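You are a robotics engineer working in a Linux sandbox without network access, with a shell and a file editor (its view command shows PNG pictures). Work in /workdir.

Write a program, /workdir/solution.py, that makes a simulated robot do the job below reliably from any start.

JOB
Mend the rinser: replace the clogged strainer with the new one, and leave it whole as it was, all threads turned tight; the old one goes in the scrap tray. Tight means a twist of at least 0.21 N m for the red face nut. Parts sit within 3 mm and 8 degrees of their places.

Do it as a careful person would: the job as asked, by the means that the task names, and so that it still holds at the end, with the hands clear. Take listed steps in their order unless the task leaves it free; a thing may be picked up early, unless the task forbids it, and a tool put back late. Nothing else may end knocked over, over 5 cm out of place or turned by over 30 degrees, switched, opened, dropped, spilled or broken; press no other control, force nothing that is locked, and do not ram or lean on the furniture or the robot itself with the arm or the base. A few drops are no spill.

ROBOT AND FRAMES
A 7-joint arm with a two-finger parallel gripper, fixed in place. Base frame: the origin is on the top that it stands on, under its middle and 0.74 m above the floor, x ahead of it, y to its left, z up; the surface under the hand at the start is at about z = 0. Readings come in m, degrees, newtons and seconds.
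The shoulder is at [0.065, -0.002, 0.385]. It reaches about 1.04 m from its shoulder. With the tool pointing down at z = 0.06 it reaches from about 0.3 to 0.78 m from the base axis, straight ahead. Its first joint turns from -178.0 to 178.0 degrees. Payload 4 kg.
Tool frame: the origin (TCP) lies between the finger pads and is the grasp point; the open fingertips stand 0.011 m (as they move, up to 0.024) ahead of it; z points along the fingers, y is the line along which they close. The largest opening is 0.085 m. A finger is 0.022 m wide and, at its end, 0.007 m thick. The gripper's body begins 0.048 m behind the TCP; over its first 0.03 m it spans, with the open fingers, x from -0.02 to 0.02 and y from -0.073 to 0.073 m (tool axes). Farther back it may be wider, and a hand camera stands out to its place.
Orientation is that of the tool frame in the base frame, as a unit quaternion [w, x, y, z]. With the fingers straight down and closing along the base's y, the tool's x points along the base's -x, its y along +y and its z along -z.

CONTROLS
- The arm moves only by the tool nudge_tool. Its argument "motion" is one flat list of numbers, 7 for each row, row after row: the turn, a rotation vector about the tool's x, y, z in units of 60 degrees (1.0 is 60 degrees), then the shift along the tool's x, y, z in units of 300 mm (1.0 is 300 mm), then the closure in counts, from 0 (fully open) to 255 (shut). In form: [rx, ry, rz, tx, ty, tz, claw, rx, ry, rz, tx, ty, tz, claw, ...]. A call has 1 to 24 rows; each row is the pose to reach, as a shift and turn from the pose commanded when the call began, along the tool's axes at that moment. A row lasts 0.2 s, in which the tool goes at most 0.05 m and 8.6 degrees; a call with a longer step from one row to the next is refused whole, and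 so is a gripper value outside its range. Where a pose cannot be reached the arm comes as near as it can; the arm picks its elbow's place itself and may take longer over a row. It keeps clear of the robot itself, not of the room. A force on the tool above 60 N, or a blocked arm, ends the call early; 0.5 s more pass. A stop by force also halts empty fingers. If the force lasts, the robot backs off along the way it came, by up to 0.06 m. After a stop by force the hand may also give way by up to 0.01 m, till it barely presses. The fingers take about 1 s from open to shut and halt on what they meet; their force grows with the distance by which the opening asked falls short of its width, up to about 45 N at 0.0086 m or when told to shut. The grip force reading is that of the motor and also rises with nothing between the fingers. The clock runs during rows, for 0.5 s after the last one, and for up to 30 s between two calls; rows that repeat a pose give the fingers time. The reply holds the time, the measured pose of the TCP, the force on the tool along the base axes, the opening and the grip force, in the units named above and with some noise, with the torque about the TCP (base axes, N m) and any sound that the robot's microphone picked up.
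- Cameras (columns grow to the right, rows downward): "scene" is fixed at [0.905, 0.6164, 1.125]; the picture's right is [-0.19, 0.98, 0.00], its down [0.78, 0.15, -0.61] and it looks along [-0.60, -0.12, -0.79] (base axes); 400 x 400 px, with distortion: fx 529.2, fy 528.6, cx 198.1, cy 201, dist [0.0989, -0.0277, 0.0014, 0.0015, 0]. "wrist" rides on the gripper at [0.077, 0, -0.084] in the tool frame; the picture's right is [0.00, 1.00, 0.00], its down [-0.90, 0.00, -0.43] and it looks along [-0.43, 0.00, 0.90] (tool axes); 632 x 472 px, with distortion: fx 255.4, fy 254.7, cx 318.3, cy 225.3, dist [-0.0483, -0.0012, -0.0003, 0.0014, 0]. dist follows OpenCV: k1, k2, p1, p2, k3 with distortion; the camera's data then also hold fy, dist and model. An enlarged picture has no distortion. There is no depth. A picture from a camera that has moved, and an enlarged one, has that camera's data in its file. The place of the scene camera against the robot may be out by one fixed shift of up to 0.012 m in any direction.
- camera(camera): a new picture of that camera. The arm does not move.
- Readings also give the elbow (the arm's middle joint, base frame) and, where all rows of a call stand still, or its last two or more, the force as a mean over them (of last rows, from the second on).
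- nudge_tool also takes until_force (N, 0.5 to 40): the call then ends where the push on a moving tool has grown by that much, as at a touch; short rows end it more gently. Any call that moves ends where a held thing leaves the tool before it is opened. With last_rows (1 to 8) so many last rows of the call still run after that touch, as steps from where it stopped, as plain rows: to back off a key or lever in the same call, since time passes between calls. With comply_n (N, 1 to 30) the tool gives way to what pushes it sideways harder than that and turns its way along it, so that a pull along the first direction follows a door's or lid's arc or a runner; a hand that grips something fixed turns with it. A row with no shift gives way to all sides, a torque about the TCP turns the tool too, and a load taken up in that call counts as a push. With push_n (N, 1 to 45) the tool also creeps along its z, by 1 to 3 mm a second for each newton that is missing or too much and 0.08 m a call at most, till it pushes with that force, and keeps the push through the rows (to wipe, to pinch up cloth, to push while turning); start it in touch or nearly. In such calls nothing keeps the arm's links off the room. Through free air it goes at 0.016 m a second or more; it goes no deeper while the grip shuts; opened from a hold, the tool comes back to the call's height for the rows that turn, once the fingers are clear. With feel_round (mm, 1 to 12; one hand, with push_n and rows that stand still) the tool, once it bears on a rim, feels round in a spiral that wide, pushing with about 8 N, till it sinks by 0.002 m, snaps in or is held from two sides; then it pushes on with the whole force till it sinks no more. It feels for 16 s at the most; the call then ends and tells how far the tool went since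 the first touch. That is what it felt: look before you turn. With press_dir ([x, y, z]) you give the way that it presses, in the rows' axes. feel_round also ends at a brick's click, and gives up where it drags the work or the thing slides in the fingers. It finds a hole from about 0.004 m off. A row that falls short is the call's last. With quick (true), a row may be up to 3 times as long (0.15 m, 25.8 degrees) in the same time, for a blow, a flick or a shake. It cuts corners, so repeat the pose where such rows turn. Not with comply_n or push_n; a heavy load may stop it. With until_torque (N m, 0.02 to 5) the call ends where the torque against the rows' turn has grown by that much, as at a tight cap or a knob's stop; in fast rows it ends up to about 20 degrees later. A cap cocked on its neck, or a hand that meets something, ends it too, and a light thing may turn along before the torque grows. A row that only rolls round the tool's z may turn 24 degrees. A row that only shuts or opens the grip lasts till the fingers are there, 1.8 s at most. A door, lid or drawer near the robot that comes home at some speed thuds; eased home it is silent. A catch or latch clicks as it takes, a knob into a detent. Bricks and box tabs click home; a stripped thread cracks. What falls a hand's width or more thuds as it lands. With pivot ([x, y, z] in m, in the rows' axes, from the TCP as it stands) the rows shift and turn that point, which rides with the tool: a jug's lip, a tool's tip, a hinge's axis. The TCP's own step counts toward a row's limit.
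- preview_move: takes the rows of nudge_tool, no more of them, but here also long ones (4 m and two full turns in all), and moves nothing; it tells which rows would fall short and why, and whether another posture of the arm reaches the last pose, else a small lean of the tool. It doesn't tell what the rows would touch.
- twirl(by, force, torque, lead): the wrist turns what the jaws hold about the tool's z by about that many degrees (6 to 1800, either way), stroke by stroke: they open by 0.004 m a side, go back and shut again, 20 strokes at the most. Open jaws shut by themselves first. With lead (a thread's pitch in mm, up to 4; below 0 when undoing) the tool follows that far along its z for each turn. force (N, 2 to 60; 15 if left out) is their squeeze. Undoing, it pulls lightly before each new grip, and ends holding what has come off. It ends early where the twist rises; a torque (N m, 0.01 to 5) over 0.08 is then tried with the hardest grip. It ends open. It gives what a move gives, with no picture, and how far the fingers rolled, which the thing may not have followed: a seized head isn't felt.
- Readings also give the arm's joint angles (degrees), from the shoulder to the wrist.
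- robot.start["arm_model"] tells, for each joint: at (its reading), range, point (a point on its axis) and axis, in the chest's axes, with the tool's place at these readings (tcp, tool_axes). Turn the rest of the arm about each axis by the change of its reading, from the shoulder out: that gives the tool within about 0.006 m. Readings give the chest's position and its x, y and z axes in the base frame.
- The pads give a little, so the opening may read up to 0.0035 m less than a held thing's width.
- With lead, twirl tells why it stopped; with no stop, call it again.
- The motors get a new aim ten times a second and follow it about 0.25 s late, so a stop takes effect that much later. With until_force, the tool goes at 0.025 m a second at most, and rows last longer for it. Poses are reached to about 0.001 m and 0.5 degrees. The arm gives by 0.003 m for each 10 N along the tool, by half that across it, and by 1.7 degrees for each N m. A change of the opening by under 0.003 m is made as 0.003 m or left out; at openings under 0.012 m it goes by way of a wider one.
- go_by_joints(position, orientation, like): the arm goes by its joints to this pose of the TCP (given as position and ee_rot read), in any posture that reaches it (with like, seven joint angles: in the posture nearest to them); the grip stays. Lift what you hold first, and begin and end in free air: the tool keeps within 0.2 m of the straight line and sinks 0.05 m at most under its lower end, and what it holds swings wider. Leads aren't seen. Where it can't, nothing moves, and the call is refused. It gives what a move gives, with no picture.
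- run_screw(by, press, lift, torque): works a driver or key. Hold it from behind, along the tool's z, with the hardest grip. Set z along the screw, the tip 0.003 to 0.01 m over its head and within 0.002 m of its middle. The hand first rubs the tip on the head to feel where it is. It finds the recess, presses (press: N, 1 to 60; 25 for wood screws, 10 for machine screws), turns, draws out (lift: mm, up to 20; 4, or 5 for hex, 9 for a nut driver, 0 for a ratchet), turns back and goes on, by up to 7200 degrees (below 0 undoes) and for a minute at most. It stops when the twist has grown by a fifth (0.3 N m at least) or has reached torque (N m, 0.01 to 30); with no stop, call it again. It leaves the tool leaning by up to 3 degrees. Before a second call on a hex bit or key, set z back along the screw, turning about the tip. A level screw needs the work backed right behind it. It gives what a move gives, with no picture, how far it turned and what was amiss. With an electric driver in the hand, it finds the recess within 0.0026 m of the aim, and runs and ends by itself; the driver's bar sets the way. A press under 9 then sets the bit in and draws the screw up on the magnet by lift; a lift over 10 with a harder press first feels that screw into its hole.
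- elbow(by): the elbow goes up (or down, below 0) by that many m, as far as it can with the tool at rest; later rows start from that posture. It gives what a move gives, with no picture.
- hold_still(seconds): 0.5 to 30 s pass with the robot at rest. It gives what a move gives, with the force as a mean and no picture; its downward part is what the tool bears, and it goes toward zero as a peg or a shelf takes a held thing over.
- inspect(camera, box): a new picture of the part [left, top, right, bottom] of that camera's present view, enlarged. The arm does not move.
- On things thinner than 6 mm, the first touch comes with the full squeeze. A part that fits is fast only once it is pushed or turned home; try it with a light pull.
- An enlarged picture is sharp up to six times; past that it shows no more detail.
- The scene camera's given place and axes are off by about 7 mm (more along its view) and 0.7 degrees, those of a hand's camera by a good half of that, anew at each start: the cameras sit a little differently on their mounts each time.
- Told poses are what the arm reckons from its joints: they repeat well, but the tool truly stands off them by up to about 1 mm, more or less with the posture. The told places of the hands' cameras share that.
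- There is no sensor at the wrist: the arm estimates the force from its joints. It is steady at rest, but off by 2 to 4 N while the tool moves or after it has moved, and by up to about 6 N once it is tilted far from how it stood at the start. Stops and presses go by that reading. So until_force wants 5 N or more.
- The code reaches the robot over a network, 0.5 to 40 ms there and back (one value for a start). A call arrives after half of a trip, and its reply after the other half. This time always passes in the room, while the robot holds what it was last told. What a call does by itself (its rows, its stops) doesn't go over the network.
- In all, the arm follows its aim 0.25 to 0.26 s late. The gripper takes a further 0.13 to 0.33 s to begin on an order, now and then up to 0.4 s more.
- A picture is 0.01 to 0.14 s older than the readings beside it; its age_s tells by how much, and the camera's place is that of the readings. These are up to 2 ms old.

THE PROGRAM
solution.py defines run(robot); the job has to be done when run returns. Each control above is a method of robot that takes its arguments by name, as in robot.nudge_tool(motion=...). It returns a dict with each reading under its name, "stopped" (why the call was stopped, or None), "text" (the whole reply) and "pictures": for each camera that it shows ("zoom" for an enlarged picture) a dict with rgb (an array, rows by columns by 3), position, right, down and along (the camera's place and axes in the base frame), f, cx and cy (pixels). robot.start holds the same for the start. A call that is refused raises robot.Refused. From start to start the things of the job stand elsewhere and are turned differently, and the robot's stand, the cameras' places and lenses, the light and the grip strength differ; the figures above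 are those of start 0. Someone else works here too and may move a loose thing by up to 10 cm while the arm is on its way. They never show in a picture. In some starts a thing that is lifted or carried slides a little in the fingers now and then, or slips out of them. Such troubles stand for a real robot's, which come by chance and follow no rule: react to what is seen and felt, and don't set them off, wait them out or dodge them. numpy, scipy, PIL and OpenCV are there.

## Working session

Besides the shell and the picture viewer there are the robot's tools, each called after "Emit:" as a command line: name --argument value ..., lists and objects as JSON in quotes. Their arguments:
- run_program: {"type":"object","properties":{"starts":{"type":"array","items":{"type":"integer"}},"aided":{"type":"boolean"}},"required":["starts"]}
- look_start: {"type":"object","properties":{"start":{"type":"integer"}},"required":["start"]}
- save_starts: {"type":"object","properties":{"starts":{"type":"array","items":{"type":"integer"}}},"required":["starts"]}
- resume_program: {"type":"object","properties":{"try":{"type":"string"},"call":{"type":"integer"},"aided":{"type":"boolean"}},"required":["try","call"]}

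Start 0 reads:
clock: 0.0
position: [0.1923, 0.418, 0.408]
ee_rot: [0.0, 0.001, 1.0, 0.0]
wrist_force: [0.0, 0.0, 0.0]
ft_torque: [0.0, 0.0, 0.0]
opening: 0.0852
grasp_force: 0.0
joint angles: [66.9, 18.5, -7.6, 83.9, 2.5, 77.8, 105.3]
elbow: [0.1169, 0.12, 0.784]
chest position: [0.0001, -0.0001, 0.3849]
chest axes: [[1.0, 0.0002, 0.0], [-0.0002, 1.0, 0.0], [0.0, 0.0, 1.0]]
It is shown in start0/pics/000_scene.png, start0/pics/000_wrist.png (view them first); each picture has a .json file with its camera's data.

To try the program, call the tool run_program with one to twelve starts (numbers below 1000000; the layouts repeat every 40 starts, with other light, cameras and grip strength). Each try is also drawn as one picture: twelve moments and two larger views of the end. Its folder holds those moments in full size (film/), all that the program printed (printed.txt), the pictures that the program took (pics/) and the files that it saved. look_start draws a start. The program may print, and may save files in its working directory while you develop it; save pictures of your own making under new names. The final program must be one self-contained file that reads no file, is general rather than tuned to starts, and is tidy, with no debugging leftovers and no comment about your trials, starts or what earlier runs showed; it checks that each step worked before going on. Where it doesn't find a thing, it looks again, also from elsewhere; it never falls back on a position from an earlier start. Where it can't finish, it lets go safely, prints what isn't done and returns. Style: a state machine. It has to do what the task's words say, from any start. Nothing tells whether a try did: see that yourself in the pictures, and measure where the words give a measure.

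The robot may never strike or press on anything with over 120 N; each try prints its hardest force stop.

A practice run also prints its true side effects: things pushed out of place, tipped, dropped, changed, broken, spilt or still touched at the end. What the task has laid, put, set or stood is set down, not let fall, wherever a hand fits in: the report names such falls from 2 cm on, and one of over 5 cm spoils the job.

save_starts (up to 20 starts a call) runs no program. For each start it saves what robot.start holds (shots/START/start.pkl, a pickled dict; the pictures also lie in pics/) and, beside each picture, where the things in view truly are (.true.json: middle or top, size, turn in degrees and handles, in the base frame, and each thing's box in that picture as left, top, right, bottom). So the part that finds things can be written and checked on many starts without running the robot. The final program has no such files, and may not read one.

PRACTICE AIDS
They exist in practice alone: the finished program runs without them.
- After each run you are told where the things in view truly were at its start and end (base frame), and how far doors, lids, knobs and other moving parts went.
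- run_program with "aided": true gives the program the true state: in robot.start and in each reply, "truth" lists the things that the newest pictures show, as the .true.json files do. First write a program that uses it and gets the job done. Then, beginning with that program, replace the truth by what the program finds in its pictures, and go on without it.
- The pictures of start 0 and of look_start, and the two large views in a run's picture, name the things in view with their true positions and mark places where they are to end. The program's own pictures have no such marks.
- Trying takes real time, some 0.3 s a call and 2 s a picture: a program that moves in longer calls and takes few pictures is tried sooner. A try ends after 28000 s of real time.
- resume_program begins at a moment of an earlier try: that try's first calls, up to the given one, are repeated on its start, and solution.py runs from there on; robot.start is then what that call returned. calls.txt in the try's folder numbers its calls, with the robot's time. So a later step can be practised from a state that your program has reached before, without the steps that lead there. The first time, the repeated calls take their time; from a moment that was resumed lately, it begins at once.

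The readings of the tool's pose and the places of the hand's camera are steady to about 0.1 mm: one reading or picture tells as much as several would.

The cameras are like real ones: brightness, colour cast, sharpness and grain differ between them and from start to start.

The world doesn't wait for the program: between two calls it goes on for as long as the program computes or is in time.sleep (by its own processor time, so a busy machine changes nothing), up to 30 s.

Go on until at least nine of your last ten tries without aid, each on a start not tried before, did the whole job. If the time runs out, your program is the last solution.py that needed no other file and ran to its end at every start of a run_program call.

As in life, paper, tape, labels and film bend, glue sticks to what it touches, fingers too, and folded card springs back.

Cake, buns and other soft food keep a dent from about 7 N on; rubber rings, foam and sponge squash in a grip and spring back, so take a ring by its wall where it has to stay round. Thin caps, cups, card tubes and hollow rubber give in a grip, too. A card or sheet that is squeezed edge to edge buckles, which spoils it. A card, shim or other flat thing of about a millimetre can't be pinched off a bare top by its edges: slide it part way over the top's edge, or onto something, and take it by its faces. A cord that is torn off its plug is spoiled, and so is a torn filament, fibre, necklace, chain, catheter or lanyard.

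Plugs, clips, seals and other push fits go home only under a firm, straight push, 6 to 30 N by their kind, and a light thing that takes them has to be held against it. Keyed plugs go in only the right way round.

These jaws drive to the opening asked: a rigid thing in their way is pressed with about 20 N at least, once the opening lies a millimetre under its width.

```bash
cd /workdir; ls -laR . | head -50; cat start0/pics/*.json; nproc; free -g; python3 -V
```

```text
.:
total 16
drwxr-xr-x  4 agent agent 4096 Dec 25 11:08 .
drwxr-xr-x 22 root  root  4096 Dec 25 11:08 ..
drwxr-xr-x  2 agent agent 4096 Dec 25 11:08 pics
drwxr-xr-x  3 agent agent 4096 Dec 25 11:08 start0

./pics:
total 8
drwxr-xr-x 2 agent agent 4096 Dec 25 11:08 .
drwxr-xr-x 4 agent agent 4096 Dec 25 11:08 ..

./start0:
total 12
drwxr-xr-x 3 agent agent 4096 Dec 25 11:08 .
drwxr-xr-x 4 agent agent 4096 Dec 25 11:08 ..
drwxr-xr-x 2 agent agent 4096 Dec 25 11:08 pics

./start0/pics:
total 620
drwxr-xr-x 2 agent agent   4096 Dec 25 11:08 .
drwxr-xr-x 3 agent agent   4096 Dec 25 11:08 ..
-rw-r--r-- 1 agent agent    274 Jan  1  1970 000_scene.json
-rw-r--r-- 1 agent agent 227782 Jan  1  1970 000_scene.png
-rw-r--r-- 1 agent agent    277 Jan  1  1970 000_wrist.json
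-rw-r--r-- 1 agent agent 386047 Jan  1  1970 000_wrist.png
{"position": [0.905, 0.6164, 1.125], "right": [-0.1897, 0.9818, 0.0], "down": [0.7794, 0.1506, -0.6082], "along": [-0.5971, -0.1154, -0.7938], "f": 529.2, "cx": 198.1, "cy": 201.0, "fy": 528.6, "dist": [0.0989, -0.0277, 0.0014, 0.0015, 0], "model": "radial", "age_s": 0.033}{"position": [0.1151, 0.4182, 0.4919], "right": [0.0013, 1.0, -0.0017], "down": [0.9032, -0.0005, 0.4291], "along": [0.4291, -0.0021, -0.9032], "f": 255.4, "cx": 318.3, "cy": 225.3, "fy": 254.7, "dist": [-0.0483, -0.0012, -0.0003, 0.0014, 0], "model": "radial", "age_s": 0.036}2
               total        used        free      shared  buff/cache   available
Mem:               3           0           3           0           0           3
Swap:              0           0           0
Python 3.13.15
```

View /workdir/start0/pics/000_scene.png

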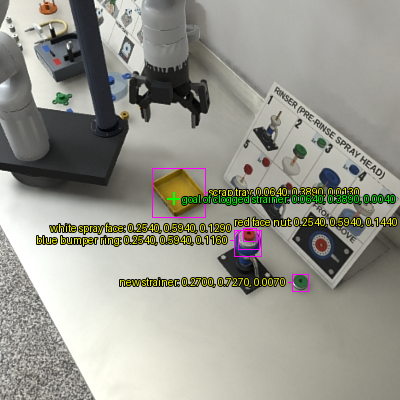

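View /workdir/start0/pics/000_wrist.png

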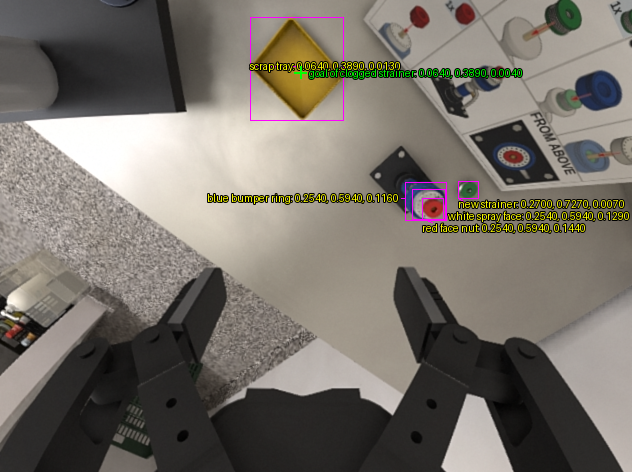

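Emit:
save_starts --starts '[0,1,2,3,4,5,6,7,8,9,10,11,12,13,14,15,16,17,18,19]'

```text
shots/0: start.pkl, pics/000_scene.true.json, pics/000_wrist.true.json
shots/1: start.pkl, pics/000_scene.true.json, pics/000_wrist.true.json
shots/2: start.pkl, pics/000_scene.true.json, pics/000_wrist.true.json
shots/3: start.pkl, pics/000_scene.true.json, pics/000_wrist.true.json
shots/4: start.pkl, pics/000_scene.true.json, pics/000_wrist.true.json
shots/5: start.pkl, pics/000_scene.true.json, pics/000_wrist.true.json
shots/6: start.pkl, pics/000_scene.true.json, pics/000_wrist.true.json
shots/7: start.pkl, pics/000_scene.true.json, pics/000_wrist.true.json
shots/8: start.pkl, pics/000_scene.true.json, pics/000_wrist.true.json
shots/9: start.pkl, pics/000_scene.true.json, pics/000_wrist.true.json
shots/10: start.pkl, pics/000_scene.true.json, pics/000_wrist.true.json
shots/11: start.pkl, pics/000_scene.true.json, pics/000_wrist.true.json
shots/12: start.pkl, pics/000_scene.true.json, pics/000_wrist.true.json
shots/13: start.pkl, pics/000_scene.true.json, pics/000_wrist.true.json
shots/14: start.pkl, pics/000_scene.true.json, pics/000_wrist.true.json
shots/15: start.pkl, pics/000_scene.true.json, pics/000_wrist.true.json
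shots/16: start.pkl, pics/000_scene.true.json, pics/000_wrist.true.json
shots/17: start.pkl, pics/000_scene.true.json, pics/000_wrist.true.json
shots/18: start.pkl, pics/000_scene.true.json, pics/000_wrist.true.json
shots/19: start.pkl, pics/000_scene.true.json, pics/000_wrist.true.json
```

Emit:
look_start --start 1

```text
clock: 0.0
position: [-0.0248, 0.4247, 0.4264]
ee_rot: [0.0, 0.0, 1.0, 0.0]
wrist_force: [0.0, 0.0, 0.0]
ft_torque: [0.0, 0.0, 0.0]
opening: 0.0851
grasp_force: 0.0
joint angles: [96.5, 17.3, -6.4, 82.3, 1.9, 80.6, 77.1]
elbow: [0.0511, 0.1239, 0.787]
chest position: [-0.0002, 0.0, 0.3848]
chest axes: [[1.0, 0.0002, 0.0], [-0.0002, 1.0, 0.0], [0.0, 0.0, 1.0]]
pictures: runs/002_start1/pics/000_scene.png, runs/002_start1/pics/000_wrist.png
```

```bash
cd /workdir; ls -R shots/0 runs; cat shots/0/pics/*.true.json; python3 -c "
import pickle
d=pickle.load(open('shots/0/start.pkl','rb'))
for k,v in d.items():
    if k=='pictures':
        for c,p in v.items():
            print(c,{a:(b if a!='rgb' else b.shape) for a,b in p.items()})
    else: print(k,':',v)
"; pip list 2>/dev/null
```

```text
runs:
002_start1

runs/002_start1:
pics

runs/002_start1/pics:
000_scene.json
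000_scene.png
000_wrist.json
000_wrist.png

shots/0:
pics
start.pkl

shots/0/pics:
000_scene.json
000_scene.png
000_scene.true.json
000_wrist.json
000_wrist.png
000_wrist.true.json
{"time_s": 0.0, "things": [{"name": "new strainer", "centre": [0.27, 0.727, 0.007], "size": [0.034, 0.034, 0.014], "yaw": 36.0, "tilt": 0, "foot_top_z": [0.0, 0.014], "box": [292, 274, 308, 291]}, {"name": "blue bumper ring", "centre": [0.254, 0.594, 0.116], "size": [0.058, 0.058, 0.021], "yaw": 45.0, "tilt": 0, "foot_top_z": [0.105, 0.126], "box": [234, 230, 261, 256]}, {"name": "white spray face", "centre": [0.254, 0.594, 0.129], "size": [0.045, 0.045, 0.013], "yaw": 45.0, "tilt": 0, "foot_top_z": [0.123, 0.136], "box": [238, 230, 259, 249]}, {"name": "red face nut", "centre": [0.254, 0.594, 0.144], "size": [0.028, 0.028, 0.017], "yaw": 45.0, "tilt": 0, "foot_top_z": [0.136, 0.153], "box": [243, 228, 256, 241]}, {"name": "scrap tray", "top": [0.064, 0.389, 0.004], "size": [0.114, 0.094], "yaw": 45.0}, {"name": "scrap tray", "centre": [0.064, 0.389, 0.013], "size": [0.12, 0.1, 0.025], "yaw": 45.0, "tilt": 0, "foot_top_z": [0.0, 0.025], "box": [152, 168, 205, 217]}]}{"time_s": 0.0, "things": [{"name": "new strainer", "centre": [0.27, 0.727, 0.007], "size": [0.034, 0.034, 0.014], "yaw": 36.0, "tilt": 0, "foot_top_z": [0.0, 0.014], "box": [458, 181, 478, 198]}, {"name": "blue bumper ring", "centre": [0.254, 0.594, 0.116], "size": [0.058, 0.058, 0.021], "yaw": 45.0, "tilt": 0, "foot_top_z": [0.105, 0.126], "box": [405, 182, 446, 220]}, {"name": "white spray face", "centre": [0.254, 0.594, 0.129], "size": [0.045, 0.045, 0.013], "yaw": 45.0, "tilt": 0, "foot_top_z": [0.123, 0.136], "box": [412, 189, 445, 219]}, {"name": "red face nut", "centre": [0.254, 0.594, 0.144], "size": [0.028, 0.028, 0.017],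 "yaw": 45.0, "tilt": 0, "foot_top_z": [0.136, 0.153], "box": [422, 198, 443, 219]}, {"name": "scrap tray", "top": [0.064, 0.389, 0.004], "size": [0.114, 0.094], "yaw": 45.0}, {"name": "scrap tray", "centre": [0.064, 0.389, 0.013], "size": [0.12, 0.1, 0.025], "yaw": 45.0, "tilt": 0, "foot_top_z": [0.0, 0.025], "box": [250, 17, 343, 120]}]}stopped : None
text : clock: 0.0
position: [0.1923, 0.418, 0.408]
ee_rot: [0.0, 0.001, 1.0, 0.0]
wrist_force: [0.0, 0.0, 0.0]
ft_torque: [0.0, 0.0, 0.0]
opening: 0.0852
grasp_force: 0.0
joint angles: [66.9, 18.5, -7.6, 83.9, 2.5, 77.8, 105.3]
elbow: [0.1169, 0.12, 0.784]
chest position: [0.0001, -0.0001, 0.3849]
chest axes: [[1.0, 0.0002, 0.0], [-0.0002, 1.0, 0.0], [0.0, 0.0, 1.0]]
clock : 0.0
position : [0.1923, 0.418, 0.408]
ee_rot : [0.0, 0.001, 1.0, 0.0]
wrist_force : [0.0, 0.0, 0.0]
ft_torque : [0.0, 0.0, 0.0]
opening : 0.0852
grasp_force : 0.0
joint angles : [66.9, 18.5, -7.6, 83.9, 2.5, 77.8, 105.3]
elbow : [0.1169, 0.12, 0.784]
chest position : [0.0001, -0.0001, 0.3849]
chest axes : [[1.0, 0.0002, 0.0], [-0.0002, 1.0, 0.0], [0.0, 0.0, 1.0]]
scene {'position': array([0.905 , 0.6164, 1.125 ]), 'right': array([-0.1897,  0.9818,  0.    ]), 'down': array([ 0.7794,  0.1506, -0.6082]), 'along': array([-0.5971, -0.1154, -0.7938]), 'f': 529.2, 'cx': 198.1, 'cy': 201.0, 'fy': 528.6, 'dist': array([ 0.0989, -0.0277,  0.0014,  0.0015,  0.    ]), 'model': 'radial', 'age_s': 0.033, 'rgb': (400, 400, 3)}
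wrist {'position': array([0.1151, 0.4182, 0.4919]), 'right': array([ 0.0013,  1.    , -0.0017]), 'down': array([ 9.032e-01, -5.000e-04,  4.291e-01]), 'along': array([ 0.4291, -0.0021, -0.9032]), 'f': 255.4, 'cx': 318.3, 'cy': 225.3, 'fy': 254.7, 'dist': array([-0.0483, -0.0012, -0.0003,  0.0014,  0.    ]), 'model': 'radial', 'age_s': 0.036, 'rgb': (472, 632, 3)}
arm_model : {'at': [66.85, 18.53, -7.6, 83.89, 2.48, 77.75, 105.29], 'range': [[-175.0, 175.0], [-126.0, 126.0], [-175.0, 175.0], [2.0, 145.0], [-175.0, 175.0], [-117.0, 117.0], [-175.0, 175.0]], 'point': [[0.06, 0.0, -0.1283], [0.0649, -0.0021, 0.0], [0.0971, 0.0568, 0.1995], [0.1172, 0.1201, 0.3993], [0.1652, 0.3182, 0.3553], [0.1925, 0.418, 0.3328], [0.1924, 0.418, 0.1653]], 'axis': [[0.0, 0.0, 1.0], [-0.9195, 0.3931, 0.0], [-0.1249, -0.2922, -0.9482], [-0.9607, 0.2742, 0.042], [-0.2596, -0.9421, 0.2123], [-0.9641, 0.2656, -0.0002], [-0.0001, 0.0002, 1.0]], 'slides': [False, False, False, False, False, False, False], 'tcp': [0.1924, 0.418, 0.0233], 'tool_axes': [[-1.0, 0.0019, -0.0001], [0.0019, 1.0, -0.0002], [0.0001, -0.0002, -1.0]]}
```

View /workdir/runs/002_start1/pics/000_scene.png

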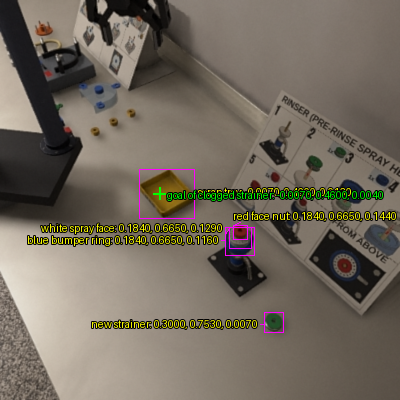

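View /workdir/runs/002_start1/pics/000_wrist.png

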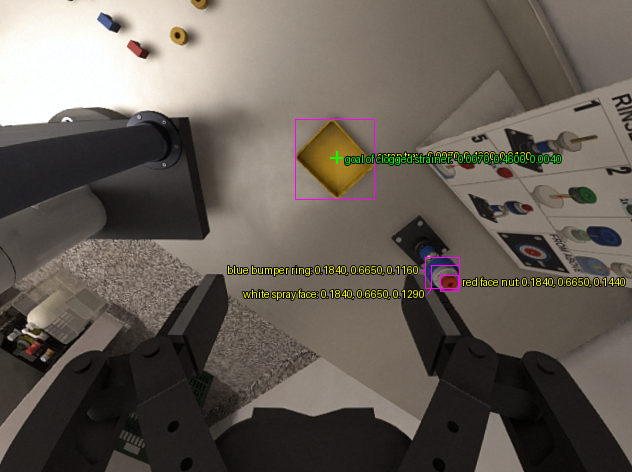

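Emit:
save_starts --starts '[20,21,22,23,24,25,26,27,28,29,30,31,32,33,34,35,36,37,38,39]'

```text
shots/20: start.pkl, pics/000_scene.true.json, pics/000_wrist.true.json
shots/21: start.pkl, pics/000_scene.true.json, pics/000_wrist.true.json
shots/22: start.pkl, pics/000_scene.true.json, pics/000_wrist.true.json
shots/23: start.pkl, pics/000_scene.true.json, pics/000_wrist.true.json
shots/24: start.pkl, pics/000_scene.true.json, pics/000_wrist.true.json
shots/25: start.pkl, pics/000_scene.true.json, pics/000_wrist.true.json
shots/26: start.pkl, pics/000_scene.true.json, pics/000_wrist.true.json
shots/27: start.pkl, pics/000_scene.true.json, pics/000_wrist.true.json
shots/28: start.pkl, pics/000_scene.true.json, pics/000_wrist.true.json
shots/29: start.pkl, pics/000_scene.true.json, pics/000_wrist.true.json
shots/30: start.pkl, pics/000_scene.true.json, pics/000_wrist.true.json
shots/31: start.pkl, pics/000_scene.true.json, pics/000_wrist.true.json
shots/32: start.pkl, pics/000_scene.true.json, pics/000_wrist.true.json
shots/33: start.pkl, pics/000_scene.true.json, pics/000_wrist.true.json
shots/34: start.pkl, pics/000_scene.true.json, pics/000_wrist.true.json
shots/35: start.pkl, pics/000_scene.true.json, pics/000_wrist.true.json
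shots/36: start.pkl, pics/000_scene.true.json, pics/000_wrist.true.json
shots/37: start.pkl, pics/000_scene.true.json, pics/000_wrist.true.json
shots/38: start.pkl, pics/000_scene.true.json, pics/000_wrist.true.json
shots/39: start.pkl, pics/000_scene.true.json, pics/000_wrist.true.json
```

```bash
cd /workdir; mkdir -p tools view; cat > tools/survey.py <<'E'
import pickle, json, numpy as np, cv2, glob
ims=[];ws=[]
for s in range(40):
    d=pickle.load(open(f'shots/{s}/start.pkl','rb'))
    th={}
    for c in ('scene','wrist'):
        for t in json.load(open(f'shots/{s}/pics/000_{c}.true.json'))['things']:
            if 'centre' in t: th[t['name']]=t
    print(s,d['position'],d['ee_rot'],np.round(d['pictures']['scene']['position'],2), d['joint angles'])
    print('    ',[(k,v['centre'],v['yaw']) if k in('red face nut','new strainer','scrap tray') else k for k,v in th.items()])
    im=d['pictures']['scene']['rgb'].copy(); cv2.putText(im,str(s),(5,20),0,0.7,(255,0,0),2); ims.append(im)
    im=d['pictures']['wrist']['rgb'].copy(); cv2.putText(im,str(s),(5,20),0,0.7,(255,0,0),2); ws.append(im)
for k in range(2):
    m=np.vstack([np.hstack(ims[k*20+r*5:k*20+r*5+5]) for r in range(4)])
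    cv2.imwrite(f'view/scenes{k}.png',m[...,::-1])
    m=np.vstack([np.hstack(ws[k*20+r*4:k*20+r*4+4]) for r in range(5)])
    cv2.imwrite(f'view/wrists{k}.png',cv2.resize(m,None,fx=.75,fy=.75,interpolation=cv2.INTER_AREA)[...,::-1])
E
python3 tools/survey.py
```

```text
0 [0.1923, 0.418, 0.408] [0.0, 0.001, 1.0, 0.0] [0.9  0.62 1.12] [66.9, 18.5, -7.6, 83.9, 2.5, 77.8, 105.3]
     [('new strainer', [0.27, 0.727, 0.007], 36.0), 'blue bumper ring', 'white spray face', ('red face nut', [0.254, 0.594, 0.144], 45.0), ('scrap tray', [0.064, 0.389, 0.013], 45.0)]
1 [-0.0248, 0.4247, 0.4264] [0.0, 0.0, 1.0, 0.0] [0.67 0.68 0.85] [96.5, 17.3, -6.4, 82.3, 1.9, 80.6, 77.1]
     [('new strainer', [0.3, 0.753, 0.007], -69.0), 'blue bumper ring', 'white spray face', ('red face nut', [0.184, 0.665, 0.144], 45.0), ('scrap tray', [-0.007, 0.46, 0.013], 45.0)]
2 [0.4599, -0.289, 0.3943] [0.0, -0.001, 1.0, 0.0] [ 1.   -0.6   1.14] [-21.2, 26.8, 24.4, 75.4, -10.9, 80.1, -134.8]
     [('new strainer', [0.007, -0.457, 0.007], -23.0), 'blue bumper ring', 'white spray face', ('red face nut', [0.113, -0.523, 0.144], 135.0)]
3 [0.3256, 0.3244, 0.4226] [0.0, -0.001, 1.0, 0.0] [0.76 0.79 0.85] [48.3, 15.4, -3.0, 85.4, 0.8, 79.3, 128.8]
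     [('new strainer', [0.184, 0.506, 0.007], 52.0), 'blue bumper ring', 'white spray face', ('red face nut', [0.255, 0.665, 0.144], 45.0)]
4 [0.293, 0.3545, 0.4146] [0.0, 0.0, 1.0, 0.0] [-0.1   0.95  0.79] [54.9, 16.2, -2.2, 85.7, 0.6, 78.1, 122.9]
     [('new strainer', [0.267, 0.555, 0.007], 61.0), 'blue bumper ring', 'white spray face', ('red face nut', [0.34, 0.4, 0.144], -90.0), 'leaflet']
5 [-0.0485, 0.483, 0.3653] [0.001, -0.001, 1.0, 0.0] [0.84 0.56 0.71] [99.1, 27.4, -5.6, 78.2, 2.7, 74.5, 75.3]
     [('new strainer', [0.183, 0.705, 0.007], 158.0), 'blue bumper ring', 'white spray face', ('red face nut', [0.219, 0.629, 0.144], 45.0), ('scrap tray', [0.028, 0.424, 0.013], 45.0), 'leaflet']
6 [0.3896, 0.1872, 0.3768] [0.0, 0.0, 1.0, 0.0] [ 0.94 -0.25  0.65] [-1.6, 15.4, -39.4, 98.0, 10.4, 70.2, 139.6]
     [('new strainer', [0.703, 0.231, 0.007], 1.0), 'blue bumper ring', 'white spray face', ('red face nut', [0.55, 0.34, 0.144], 0.0), ('scrap tray', [0.27, 0.33, 0.013], 0.0)]
7 [0.3347, 0.4078, 0.3307] [0.0, 0.0, 1.0, 0.0] [0.93 0.61 0.66] [52.3, 28.5, -5.6, 83.1, 2.8, 68.6, 121.7]
     [('new strainer', [0.386, 0.708, 0.007], 89.0), 'blue bumper ring', 'white spray face', ('red face nut', [0.255, 0.594, 0.144], 45.0), ('scrap tray', [0.064, 0.389, 0.013], 45.0)]
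8 [0.0347, 0.3747, 0.4301] [0.0, 0.001, 1.0, 0.0] [0.63 0.65 0.82] [92.4, 9.2, -1.5, 91.9, 0.2, 78.9, 86.0]
     [('new strainer', [0.3, 0.703, 0.007], -45.0), 'blue bumper ring', 'white spray face', ('red face nut', [0.219, 0.629, 0.144], 45.0), ('scrap tray', [0.028, 0.424, 0.013], 45.0)]
9 [0.5109, -0.1853, 0.3435] [0.0, 0.0, 1.0, 0.0] [0.72 0.62 0.82] [2.2, 30.2, 39.8, 83.8, -19.7, 73.1, -140.4]
     [('new strainer', [0.55, 0.159, 0.007], 59.0), 'blue bumper ring', 'white spray face', ('red face nut', [0.523, 0.042, 0.144], -135.0), 'leaflet']
10 [0.428, 0.1328, 0.4002] [0.001, 0.0, 1.0, 0.001] [ 1.   -0.34  0.67] [-20.6, 20.0, -55.1, 92.5, 16.7, 76.2, 143.1]
     [('new strainer', [0.726, 0.12, 0.007], -17.0), 'blue bumper ring', 'white spray face', ('red face nut', [0.6, 0.34, 0.144], 0.0)]
11 [0.1016, 0.4481, 0.4208] [0.0, 0.0, 1.0, 0.0] [0.93 0.52 0.65] [88.1, 19.3, 5.3, 80.2, -1.8, 80.6, 97.2]
     [('new strainer', [0.378, 0.609, 0.007], -118.0), 'blue bumper ring', 'white spray face', ('red face nut', [0.254, 0.594, 0.144], 45.0), ('scrap tray', [0.064, 0.389, 0.013], 45.0), 'leaflet']
12 [0.2658, 0.375, 0.3945] [0.001, 0.0, 1.0, 0.0] [0.87 0.64 0.67] [57.6, 17.4, -4.8, 88.0, 1.6, 74.6, 117.4]
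     [('new strainer', [0.29, 0.671, 0.007], -36.0), 'blue bumper ring', 'white spray face', ('red face nut', [0.184, 0.594, 0.144], 45.0)]
13 [0.2679, 0.3499, 0.3585] [0.0, 0.0, 1.0, 0.0] [ 1.12 -0.27  1.1 ] [55.3, 16.3, -5.0, 96.4, 1.5, 67.4, 119.4]
     [('new strainer', [0.785, 0.317, 0.007], 72.0), 'blue bumper ring', 'white spray face', ('red face nut', [0.55, 0.29, 0.144], 0.0), ('scrap tray', [0.27, 0.28, 0.013], 0.0), 'leaflet']
14 [0.4423, 0.2924, 0.4224] [0.0, 0.0, 1.0, 0.001] [0.85 0.65 0.66] [30.5, 24.2, -10.8, 73.0, 4.4, 83.1, 139.1]
     [('new strainer', [0.114, 0.547, 0.007], 151.0), 'blue bumper ring', 'white spray face', ('red face nut', [0.219, 0.629, 0.144], 45.0)]
15 [0.2578, 0.3809, 0.4341] [0.0, 0.0, 1.0, 0.0] [0.72 0.63 0.77] [60.9, 16.3, -2.1, 81.9, 0.6, 81.7, 117.0]
     [('new strainer', [0.211, 0.715, 0.007], -155.0), 'blue bumper ring', 'white spray face', ('red face nut', [0.184, 0.594, 0.144], 45.0)]
16 [0.5516, -0.0898, 0.3365] [0.0, 0.0, 1.0, 0.0] [ 1.01 -0.06  0.78] [18.9, 34.9, 50.6, 82.2, -27.2, 75.5, -146.7]
     [('new strainer', [0.441, 0.229, 0.007], 46.0), 'blue bumper ring', 'white spray face', ('red face nut', [0.5, 0.29, 0.144], 0.0)]
17 [0.1773, 0.4271, 0.3898] [0.0, 0.0, 1.0, 0.0] [1.16 0.48 0.92] [72.6, 19.4, -2.5, 85.8, 0.9, 74.7, 104.7]
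     [('new strainer', [0.306, 0.598, 0.007], 28.0), 'blue bumper ring', 'white spray face', ('red face nut', [0.184, 0.665, 0.144], 45.0), ('scrap tray', [-0.007, 0.46, 0.013], 45.0)]
18 [0.4149, 0.0909, 0.3999] [0.0, 0.0, 1.0, 0.0] [ 0.96 -0.06  0.86] [-39.2, 24.8, -76.4, 96.3, 24.6, 78.5, 139.0]
     [('new strainer', [0.844, 0.284, 0.007], 73.0), 'blue bumper ring', 'white spray face', ('red face nut', [0.65, 0.29, 0.144], 0.0), ('scrap tray', [0.37, 0.28, 0.013], 0.0)]
19 [0.0927, 0.4504, 0.3877] [0.001, -0.002, 1.0, 0.001] [-0.06  0.83  0.9 ] [82.3, 20.7, -5.0, 84.4, 1.9, 74.9, 92.8]
     [('new strainer', [0.405, 0.122, 0.007], -27.0), 'blue bumper ring', 'white spray face', ('red face nut', [0.34, 0.4, 0.144], -90.0)]
20 [0.0717, 0.4539, 0.4166] [0.001, 0.0, 1.0, 0.001] [0.89 0.68 1.15] [88.2, 20.0, -0.2, 80.0, 0.2, 79.9, 91.5]
     [('new strainer', [0.39, 0.679, 0.007], 39.0), 'blue bumper ring', 'white spray face', ('red face nut', [0.184, 0.665, 0.144], 45.0), ('scrap tray', [-0.007, 0.46, 0.013], 45.0)]
21 [0.1454, 0.4361, 0.3593] [0.0, 0.0, 1.0, 0.001] [0.63 0.71 0.84] [74.0, 21.1, -6.6, 89.4, 2.5, 69.6, 98.9]
     [('new strainer', [0.261, 0.776, 0.007], 142.0), 'blue bumper ring', 'white spray face', ('red face nut', [0.184, 0.665, 0.144], 45.0), ('scrap tray', [-0.007, 0.46, 0.013], 45.0)]
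22 [0.4668, 0.2683, 0.402] [-0.001, 0.001, 1.0, 0.0] [-0.06  0.71  0.62] [22.5, 26.3, -17.5, 74.4, 7.7, 80.5, 140.3]
     [('new strainer', [0.413, 0.274, 0.007], 121.0), 'blue bumper ring', 'white spray face', ('red face nut', [0.45, 0.11, 0.144], -180.0)]
23 [0.4682, 0.2753, 0.3657] [-0.001, 0.0, 1.0, 0.001] [-0.02 -0.19  0.79] [24.5, 27.8, -14.9, 78.5, 7.0, 74.6, 140.3]
     [('new strainer', [0.365, -0.142, 0.007], 12.0), 'blue bumper ring', 'white spray face', ('red face nut', [0.523, 0.042, 0.144], -135.0), ('scrap tray', [0.714, 0.247, 0.013], -135.0)]
24 [0.5432, 0.0156, 0.343] [0.001, 0.0, 1.0, 0.0] [0.7  0.6  0.84] [-31.8, 39.8, -61.4, 82.3, 35.0, 78.4, 149.2]
     [('new strainer', [0.422, -0.051, 0.007], 175.0), 'blue bumper ring', 'white spray face', ('red face nut', [0.523, 0.042, 0.144], -135.0), 'leaflet', ('scrap tray', [0.714, 0.247, 0.013], -135.0)]
25 [0.0867, 0.366, 0.4363] [-0.001, 0.003, 1.0, 0.0] [ 1.01 -0.18  1.14] [84.6, 7.9, -1.1, 92.3, 0.1, 79.8, 94.0]
     [('new strainer', [0.71, 0.334, 0.007], -153.0), 'blue bumper ring', 'white spray face', ('red face nut', [0.55, 0.34, 0.144], 0.0)]
26 [-0.0979, 0.3632, 0.3939] [0.0, 0.0, 1.0, 0.0] [1.02 0.39 0.63] [83.2, 17.2, -39.8, 92.8, 11.3, 74.2, 55.1]
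     [('new strainer', [0.382, 0.635, 0.007], 113.0), 'blue bumper ring', 'white spray face', ('red face nut', [0.254, 0.665, 0.144], 45.0), 'brass thumb nut', ('scrap tray', [0.064, 0.46, 0.013], 45.0)]
27 [0.0328, 0.4808, 0.3427] [0.0, 0.0, 1.0, 0.0] [0.87 0.7  0.76] [89.7, 26.6, -5.2, 83.9, 2.5, 69.6, 84.8]
     [('new strainer', [0.357, 0.535, 0.007], -8.0), 'blue bumper ring', 'white spray face', ('red face nut', [0.184, 0.665, 0.144], 45.0), ('scrap tray', [-0.007, 0.46, 0.013], 45.0), 'leaflet']
28 [0.211, 0.3616, 0.4255] [0.0, 0.001, 1.0, 0.0] [0.73 0.84 0.72] [65.2, 11.5, -2.4, 89.9, 0.5, 78.5, 112.3]
     [('new strainer', [0.32, 0.76, 0.007], -130.0), 'blue bumper ring', 'white spray face', ('red face nut', [0.184, 0.594, 0.144], 45.0)]
29 [-0.1162, 0.4444, 0.3293] [0.0, 0.001, 1.0, -0.001] [-0.1  -0.15  0.64] [96.7, 28.8, -23.0, 85.5, 11.7, 68.2, 58.3]
     [('new strainer', [0.319, 0.522, 0.007], 163.0), 'blue bumper ring', 'white spray face', ('red face nut', [0.254, 0.594, 0.144], 45.0), ('scrap tray', [0.064, 0.389, 0.013], 45.0), 'brass thumb nut']
30 [0.4711, -0.2689, 0.3514] [0.0, -0.003, 1.0, 0.001] [0.86 0.7  0.68] [-20.2, 27.8, 21.0, 81.5, -10.1, 72.6, -137.7]
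     [('new strainer', [0.517, -0.16, 0.007], 44.0), 'blue bumper ring', 'white spray face', ('red face nut', [0.523, 0.042, 0.144], -135.0)]
31 [0.1661, 0.4289, 0.3337] [0.0, 0.0, 1.0, 0.0] [0.69 0.65 0.87] [70.1, 22.2, -8.3, 92.8, 3.4, 65.2, 100.9]
     [('new strainer', [0.329, 0.794, 0.007], -78.0), 'blue bumper ring', 'white spray face', ('red face nut', [0.219, 0.629, 0.144], 45.0), ('scrap tray', [0.028, 0.424, 0.013], 45.0), 'leaflet']
32 [0.4213, 0.3432, 0.4151] [0.0, 0.0, 1.0, 0.0] [ 1.07 -0.14  0.7 ] [44.0, 26.2, 1.0, 70.7, -0.5, 83.1, 136.9]
     [('new strainer', [0.617, 0.205, 0.007], -176.0), 'blue bumper ring', 'white spray face', ('red face nut', [0.55, 0.34, 0.144], 0.0), ('scrap tray', [0.27, 0.33, 0.013], 0.0), 'leaflet']
33 [0.1744, 0.4493, 0.4091] [0.0, -0.001, 1.0, 0.0] [0.81 0.56 0.79] [77.7, 21.5, 3.1, 79.1, -1.1, 79.4, 105.6]
     [('new strainer', [0.424, 0.662, 0.007], -63.0), 'blue bumper ring', 'white spray face', ('red face nut', [0.219, 0.629, 0.144], 45.0), 'leaflet', ('scrap tray', [0.028, 0.424, 0.013], 45.0)]
34 [-0.028, 0.4377, 0.4122] [0.0, 0.0, 1.0, 0.0] [0.82 0.82 0.67] [97.5, 19.3, -5.3, 81.9, 1.8, 78.8, 77.2]
     [('new strainer', [0.391, 0.741, 0.007], 20.0), 'blue bumper ring', 'white spray face', ('red face nut', [0.219, 0.629, 0.144], 45.0), ('scrap tray', [0.028, 0.424, 0.013], 45.0)]
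35 [0.305, 0.3443, 0.379] [0.0, 0.0, 1.0, 0.0] [0.84 0.65 0.75] [51.7, 17.3, -3.7, 91.0, 1.2, 71.8, 124.5]
     [('new strainer', [0.129, 0.501, 0.007], 154.0), 'blue bumper ring', 'white spray face', ('red face nut', [0.219, 0.629, 0.144], 45.0)]
36 [0.4513, 0.3039, 0.3908] [0.001, 0.001, 1.0, 0.001] [ 1.01 -0.33  0.73] [30.5, 27.0, -11.8, 74.7, 5.4, 78.7, 137.8]
     [('new strainer', [0.54, 0.158, 0.007], -39.0), 'blue bumper ring', 'white spray face', ('red face nut', [0.6, 0.24, 0.144], 0.0), 'leaflet', ('scrap tray', [0.32, 0.23, 0.013], 0.0)]
37 [0.0433, 0.3737, 0.4277] [0.0, -0.001, 1.0, 0.0] [0.02 1.02 0.82] [90.7, 9.1, -1.9, 92.5, 0.3, 78.4, 87.4]
     [('new strainer', [0.248, 0.571, 0.007], -135.0), 'blue bumper ring', 'white spray face', ('red face nut', [0.29, 0.45, 0.144], -90.0)]
38 [0.3854, 0.2507, 0.4367] [0.0, -0.001, 1.0, 0.0] [0.83 0.54 0.88] [20.0, 15.3, -23.3, 84.3, 6.1, 81.6, 136.6]
     [('new strainer', [0.371, 0.67, 0.007], -88.0), 'blue bumper ring', 'white spray face', ('red face nut', [0.219, 0.629, 0.144], 45.0)]
39 [0.2033, 0.4125, 0.4343] [0.0, 0.0, 1.0, 0.0] [0.96 0.41 0.72] [69.0, 17.4, -2.2, 80.5, 0.6, 82.2, 108.7]
     [('new strainer', [0.453, 0.452, 0.007], -34.0), 'blue bumper ring', 'white spray face', ('red face nut', [0.184, 0.523, 0.144], 45.0), ('scrap tray', [0.29, 0.464, 0.013], 44.0)]
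```

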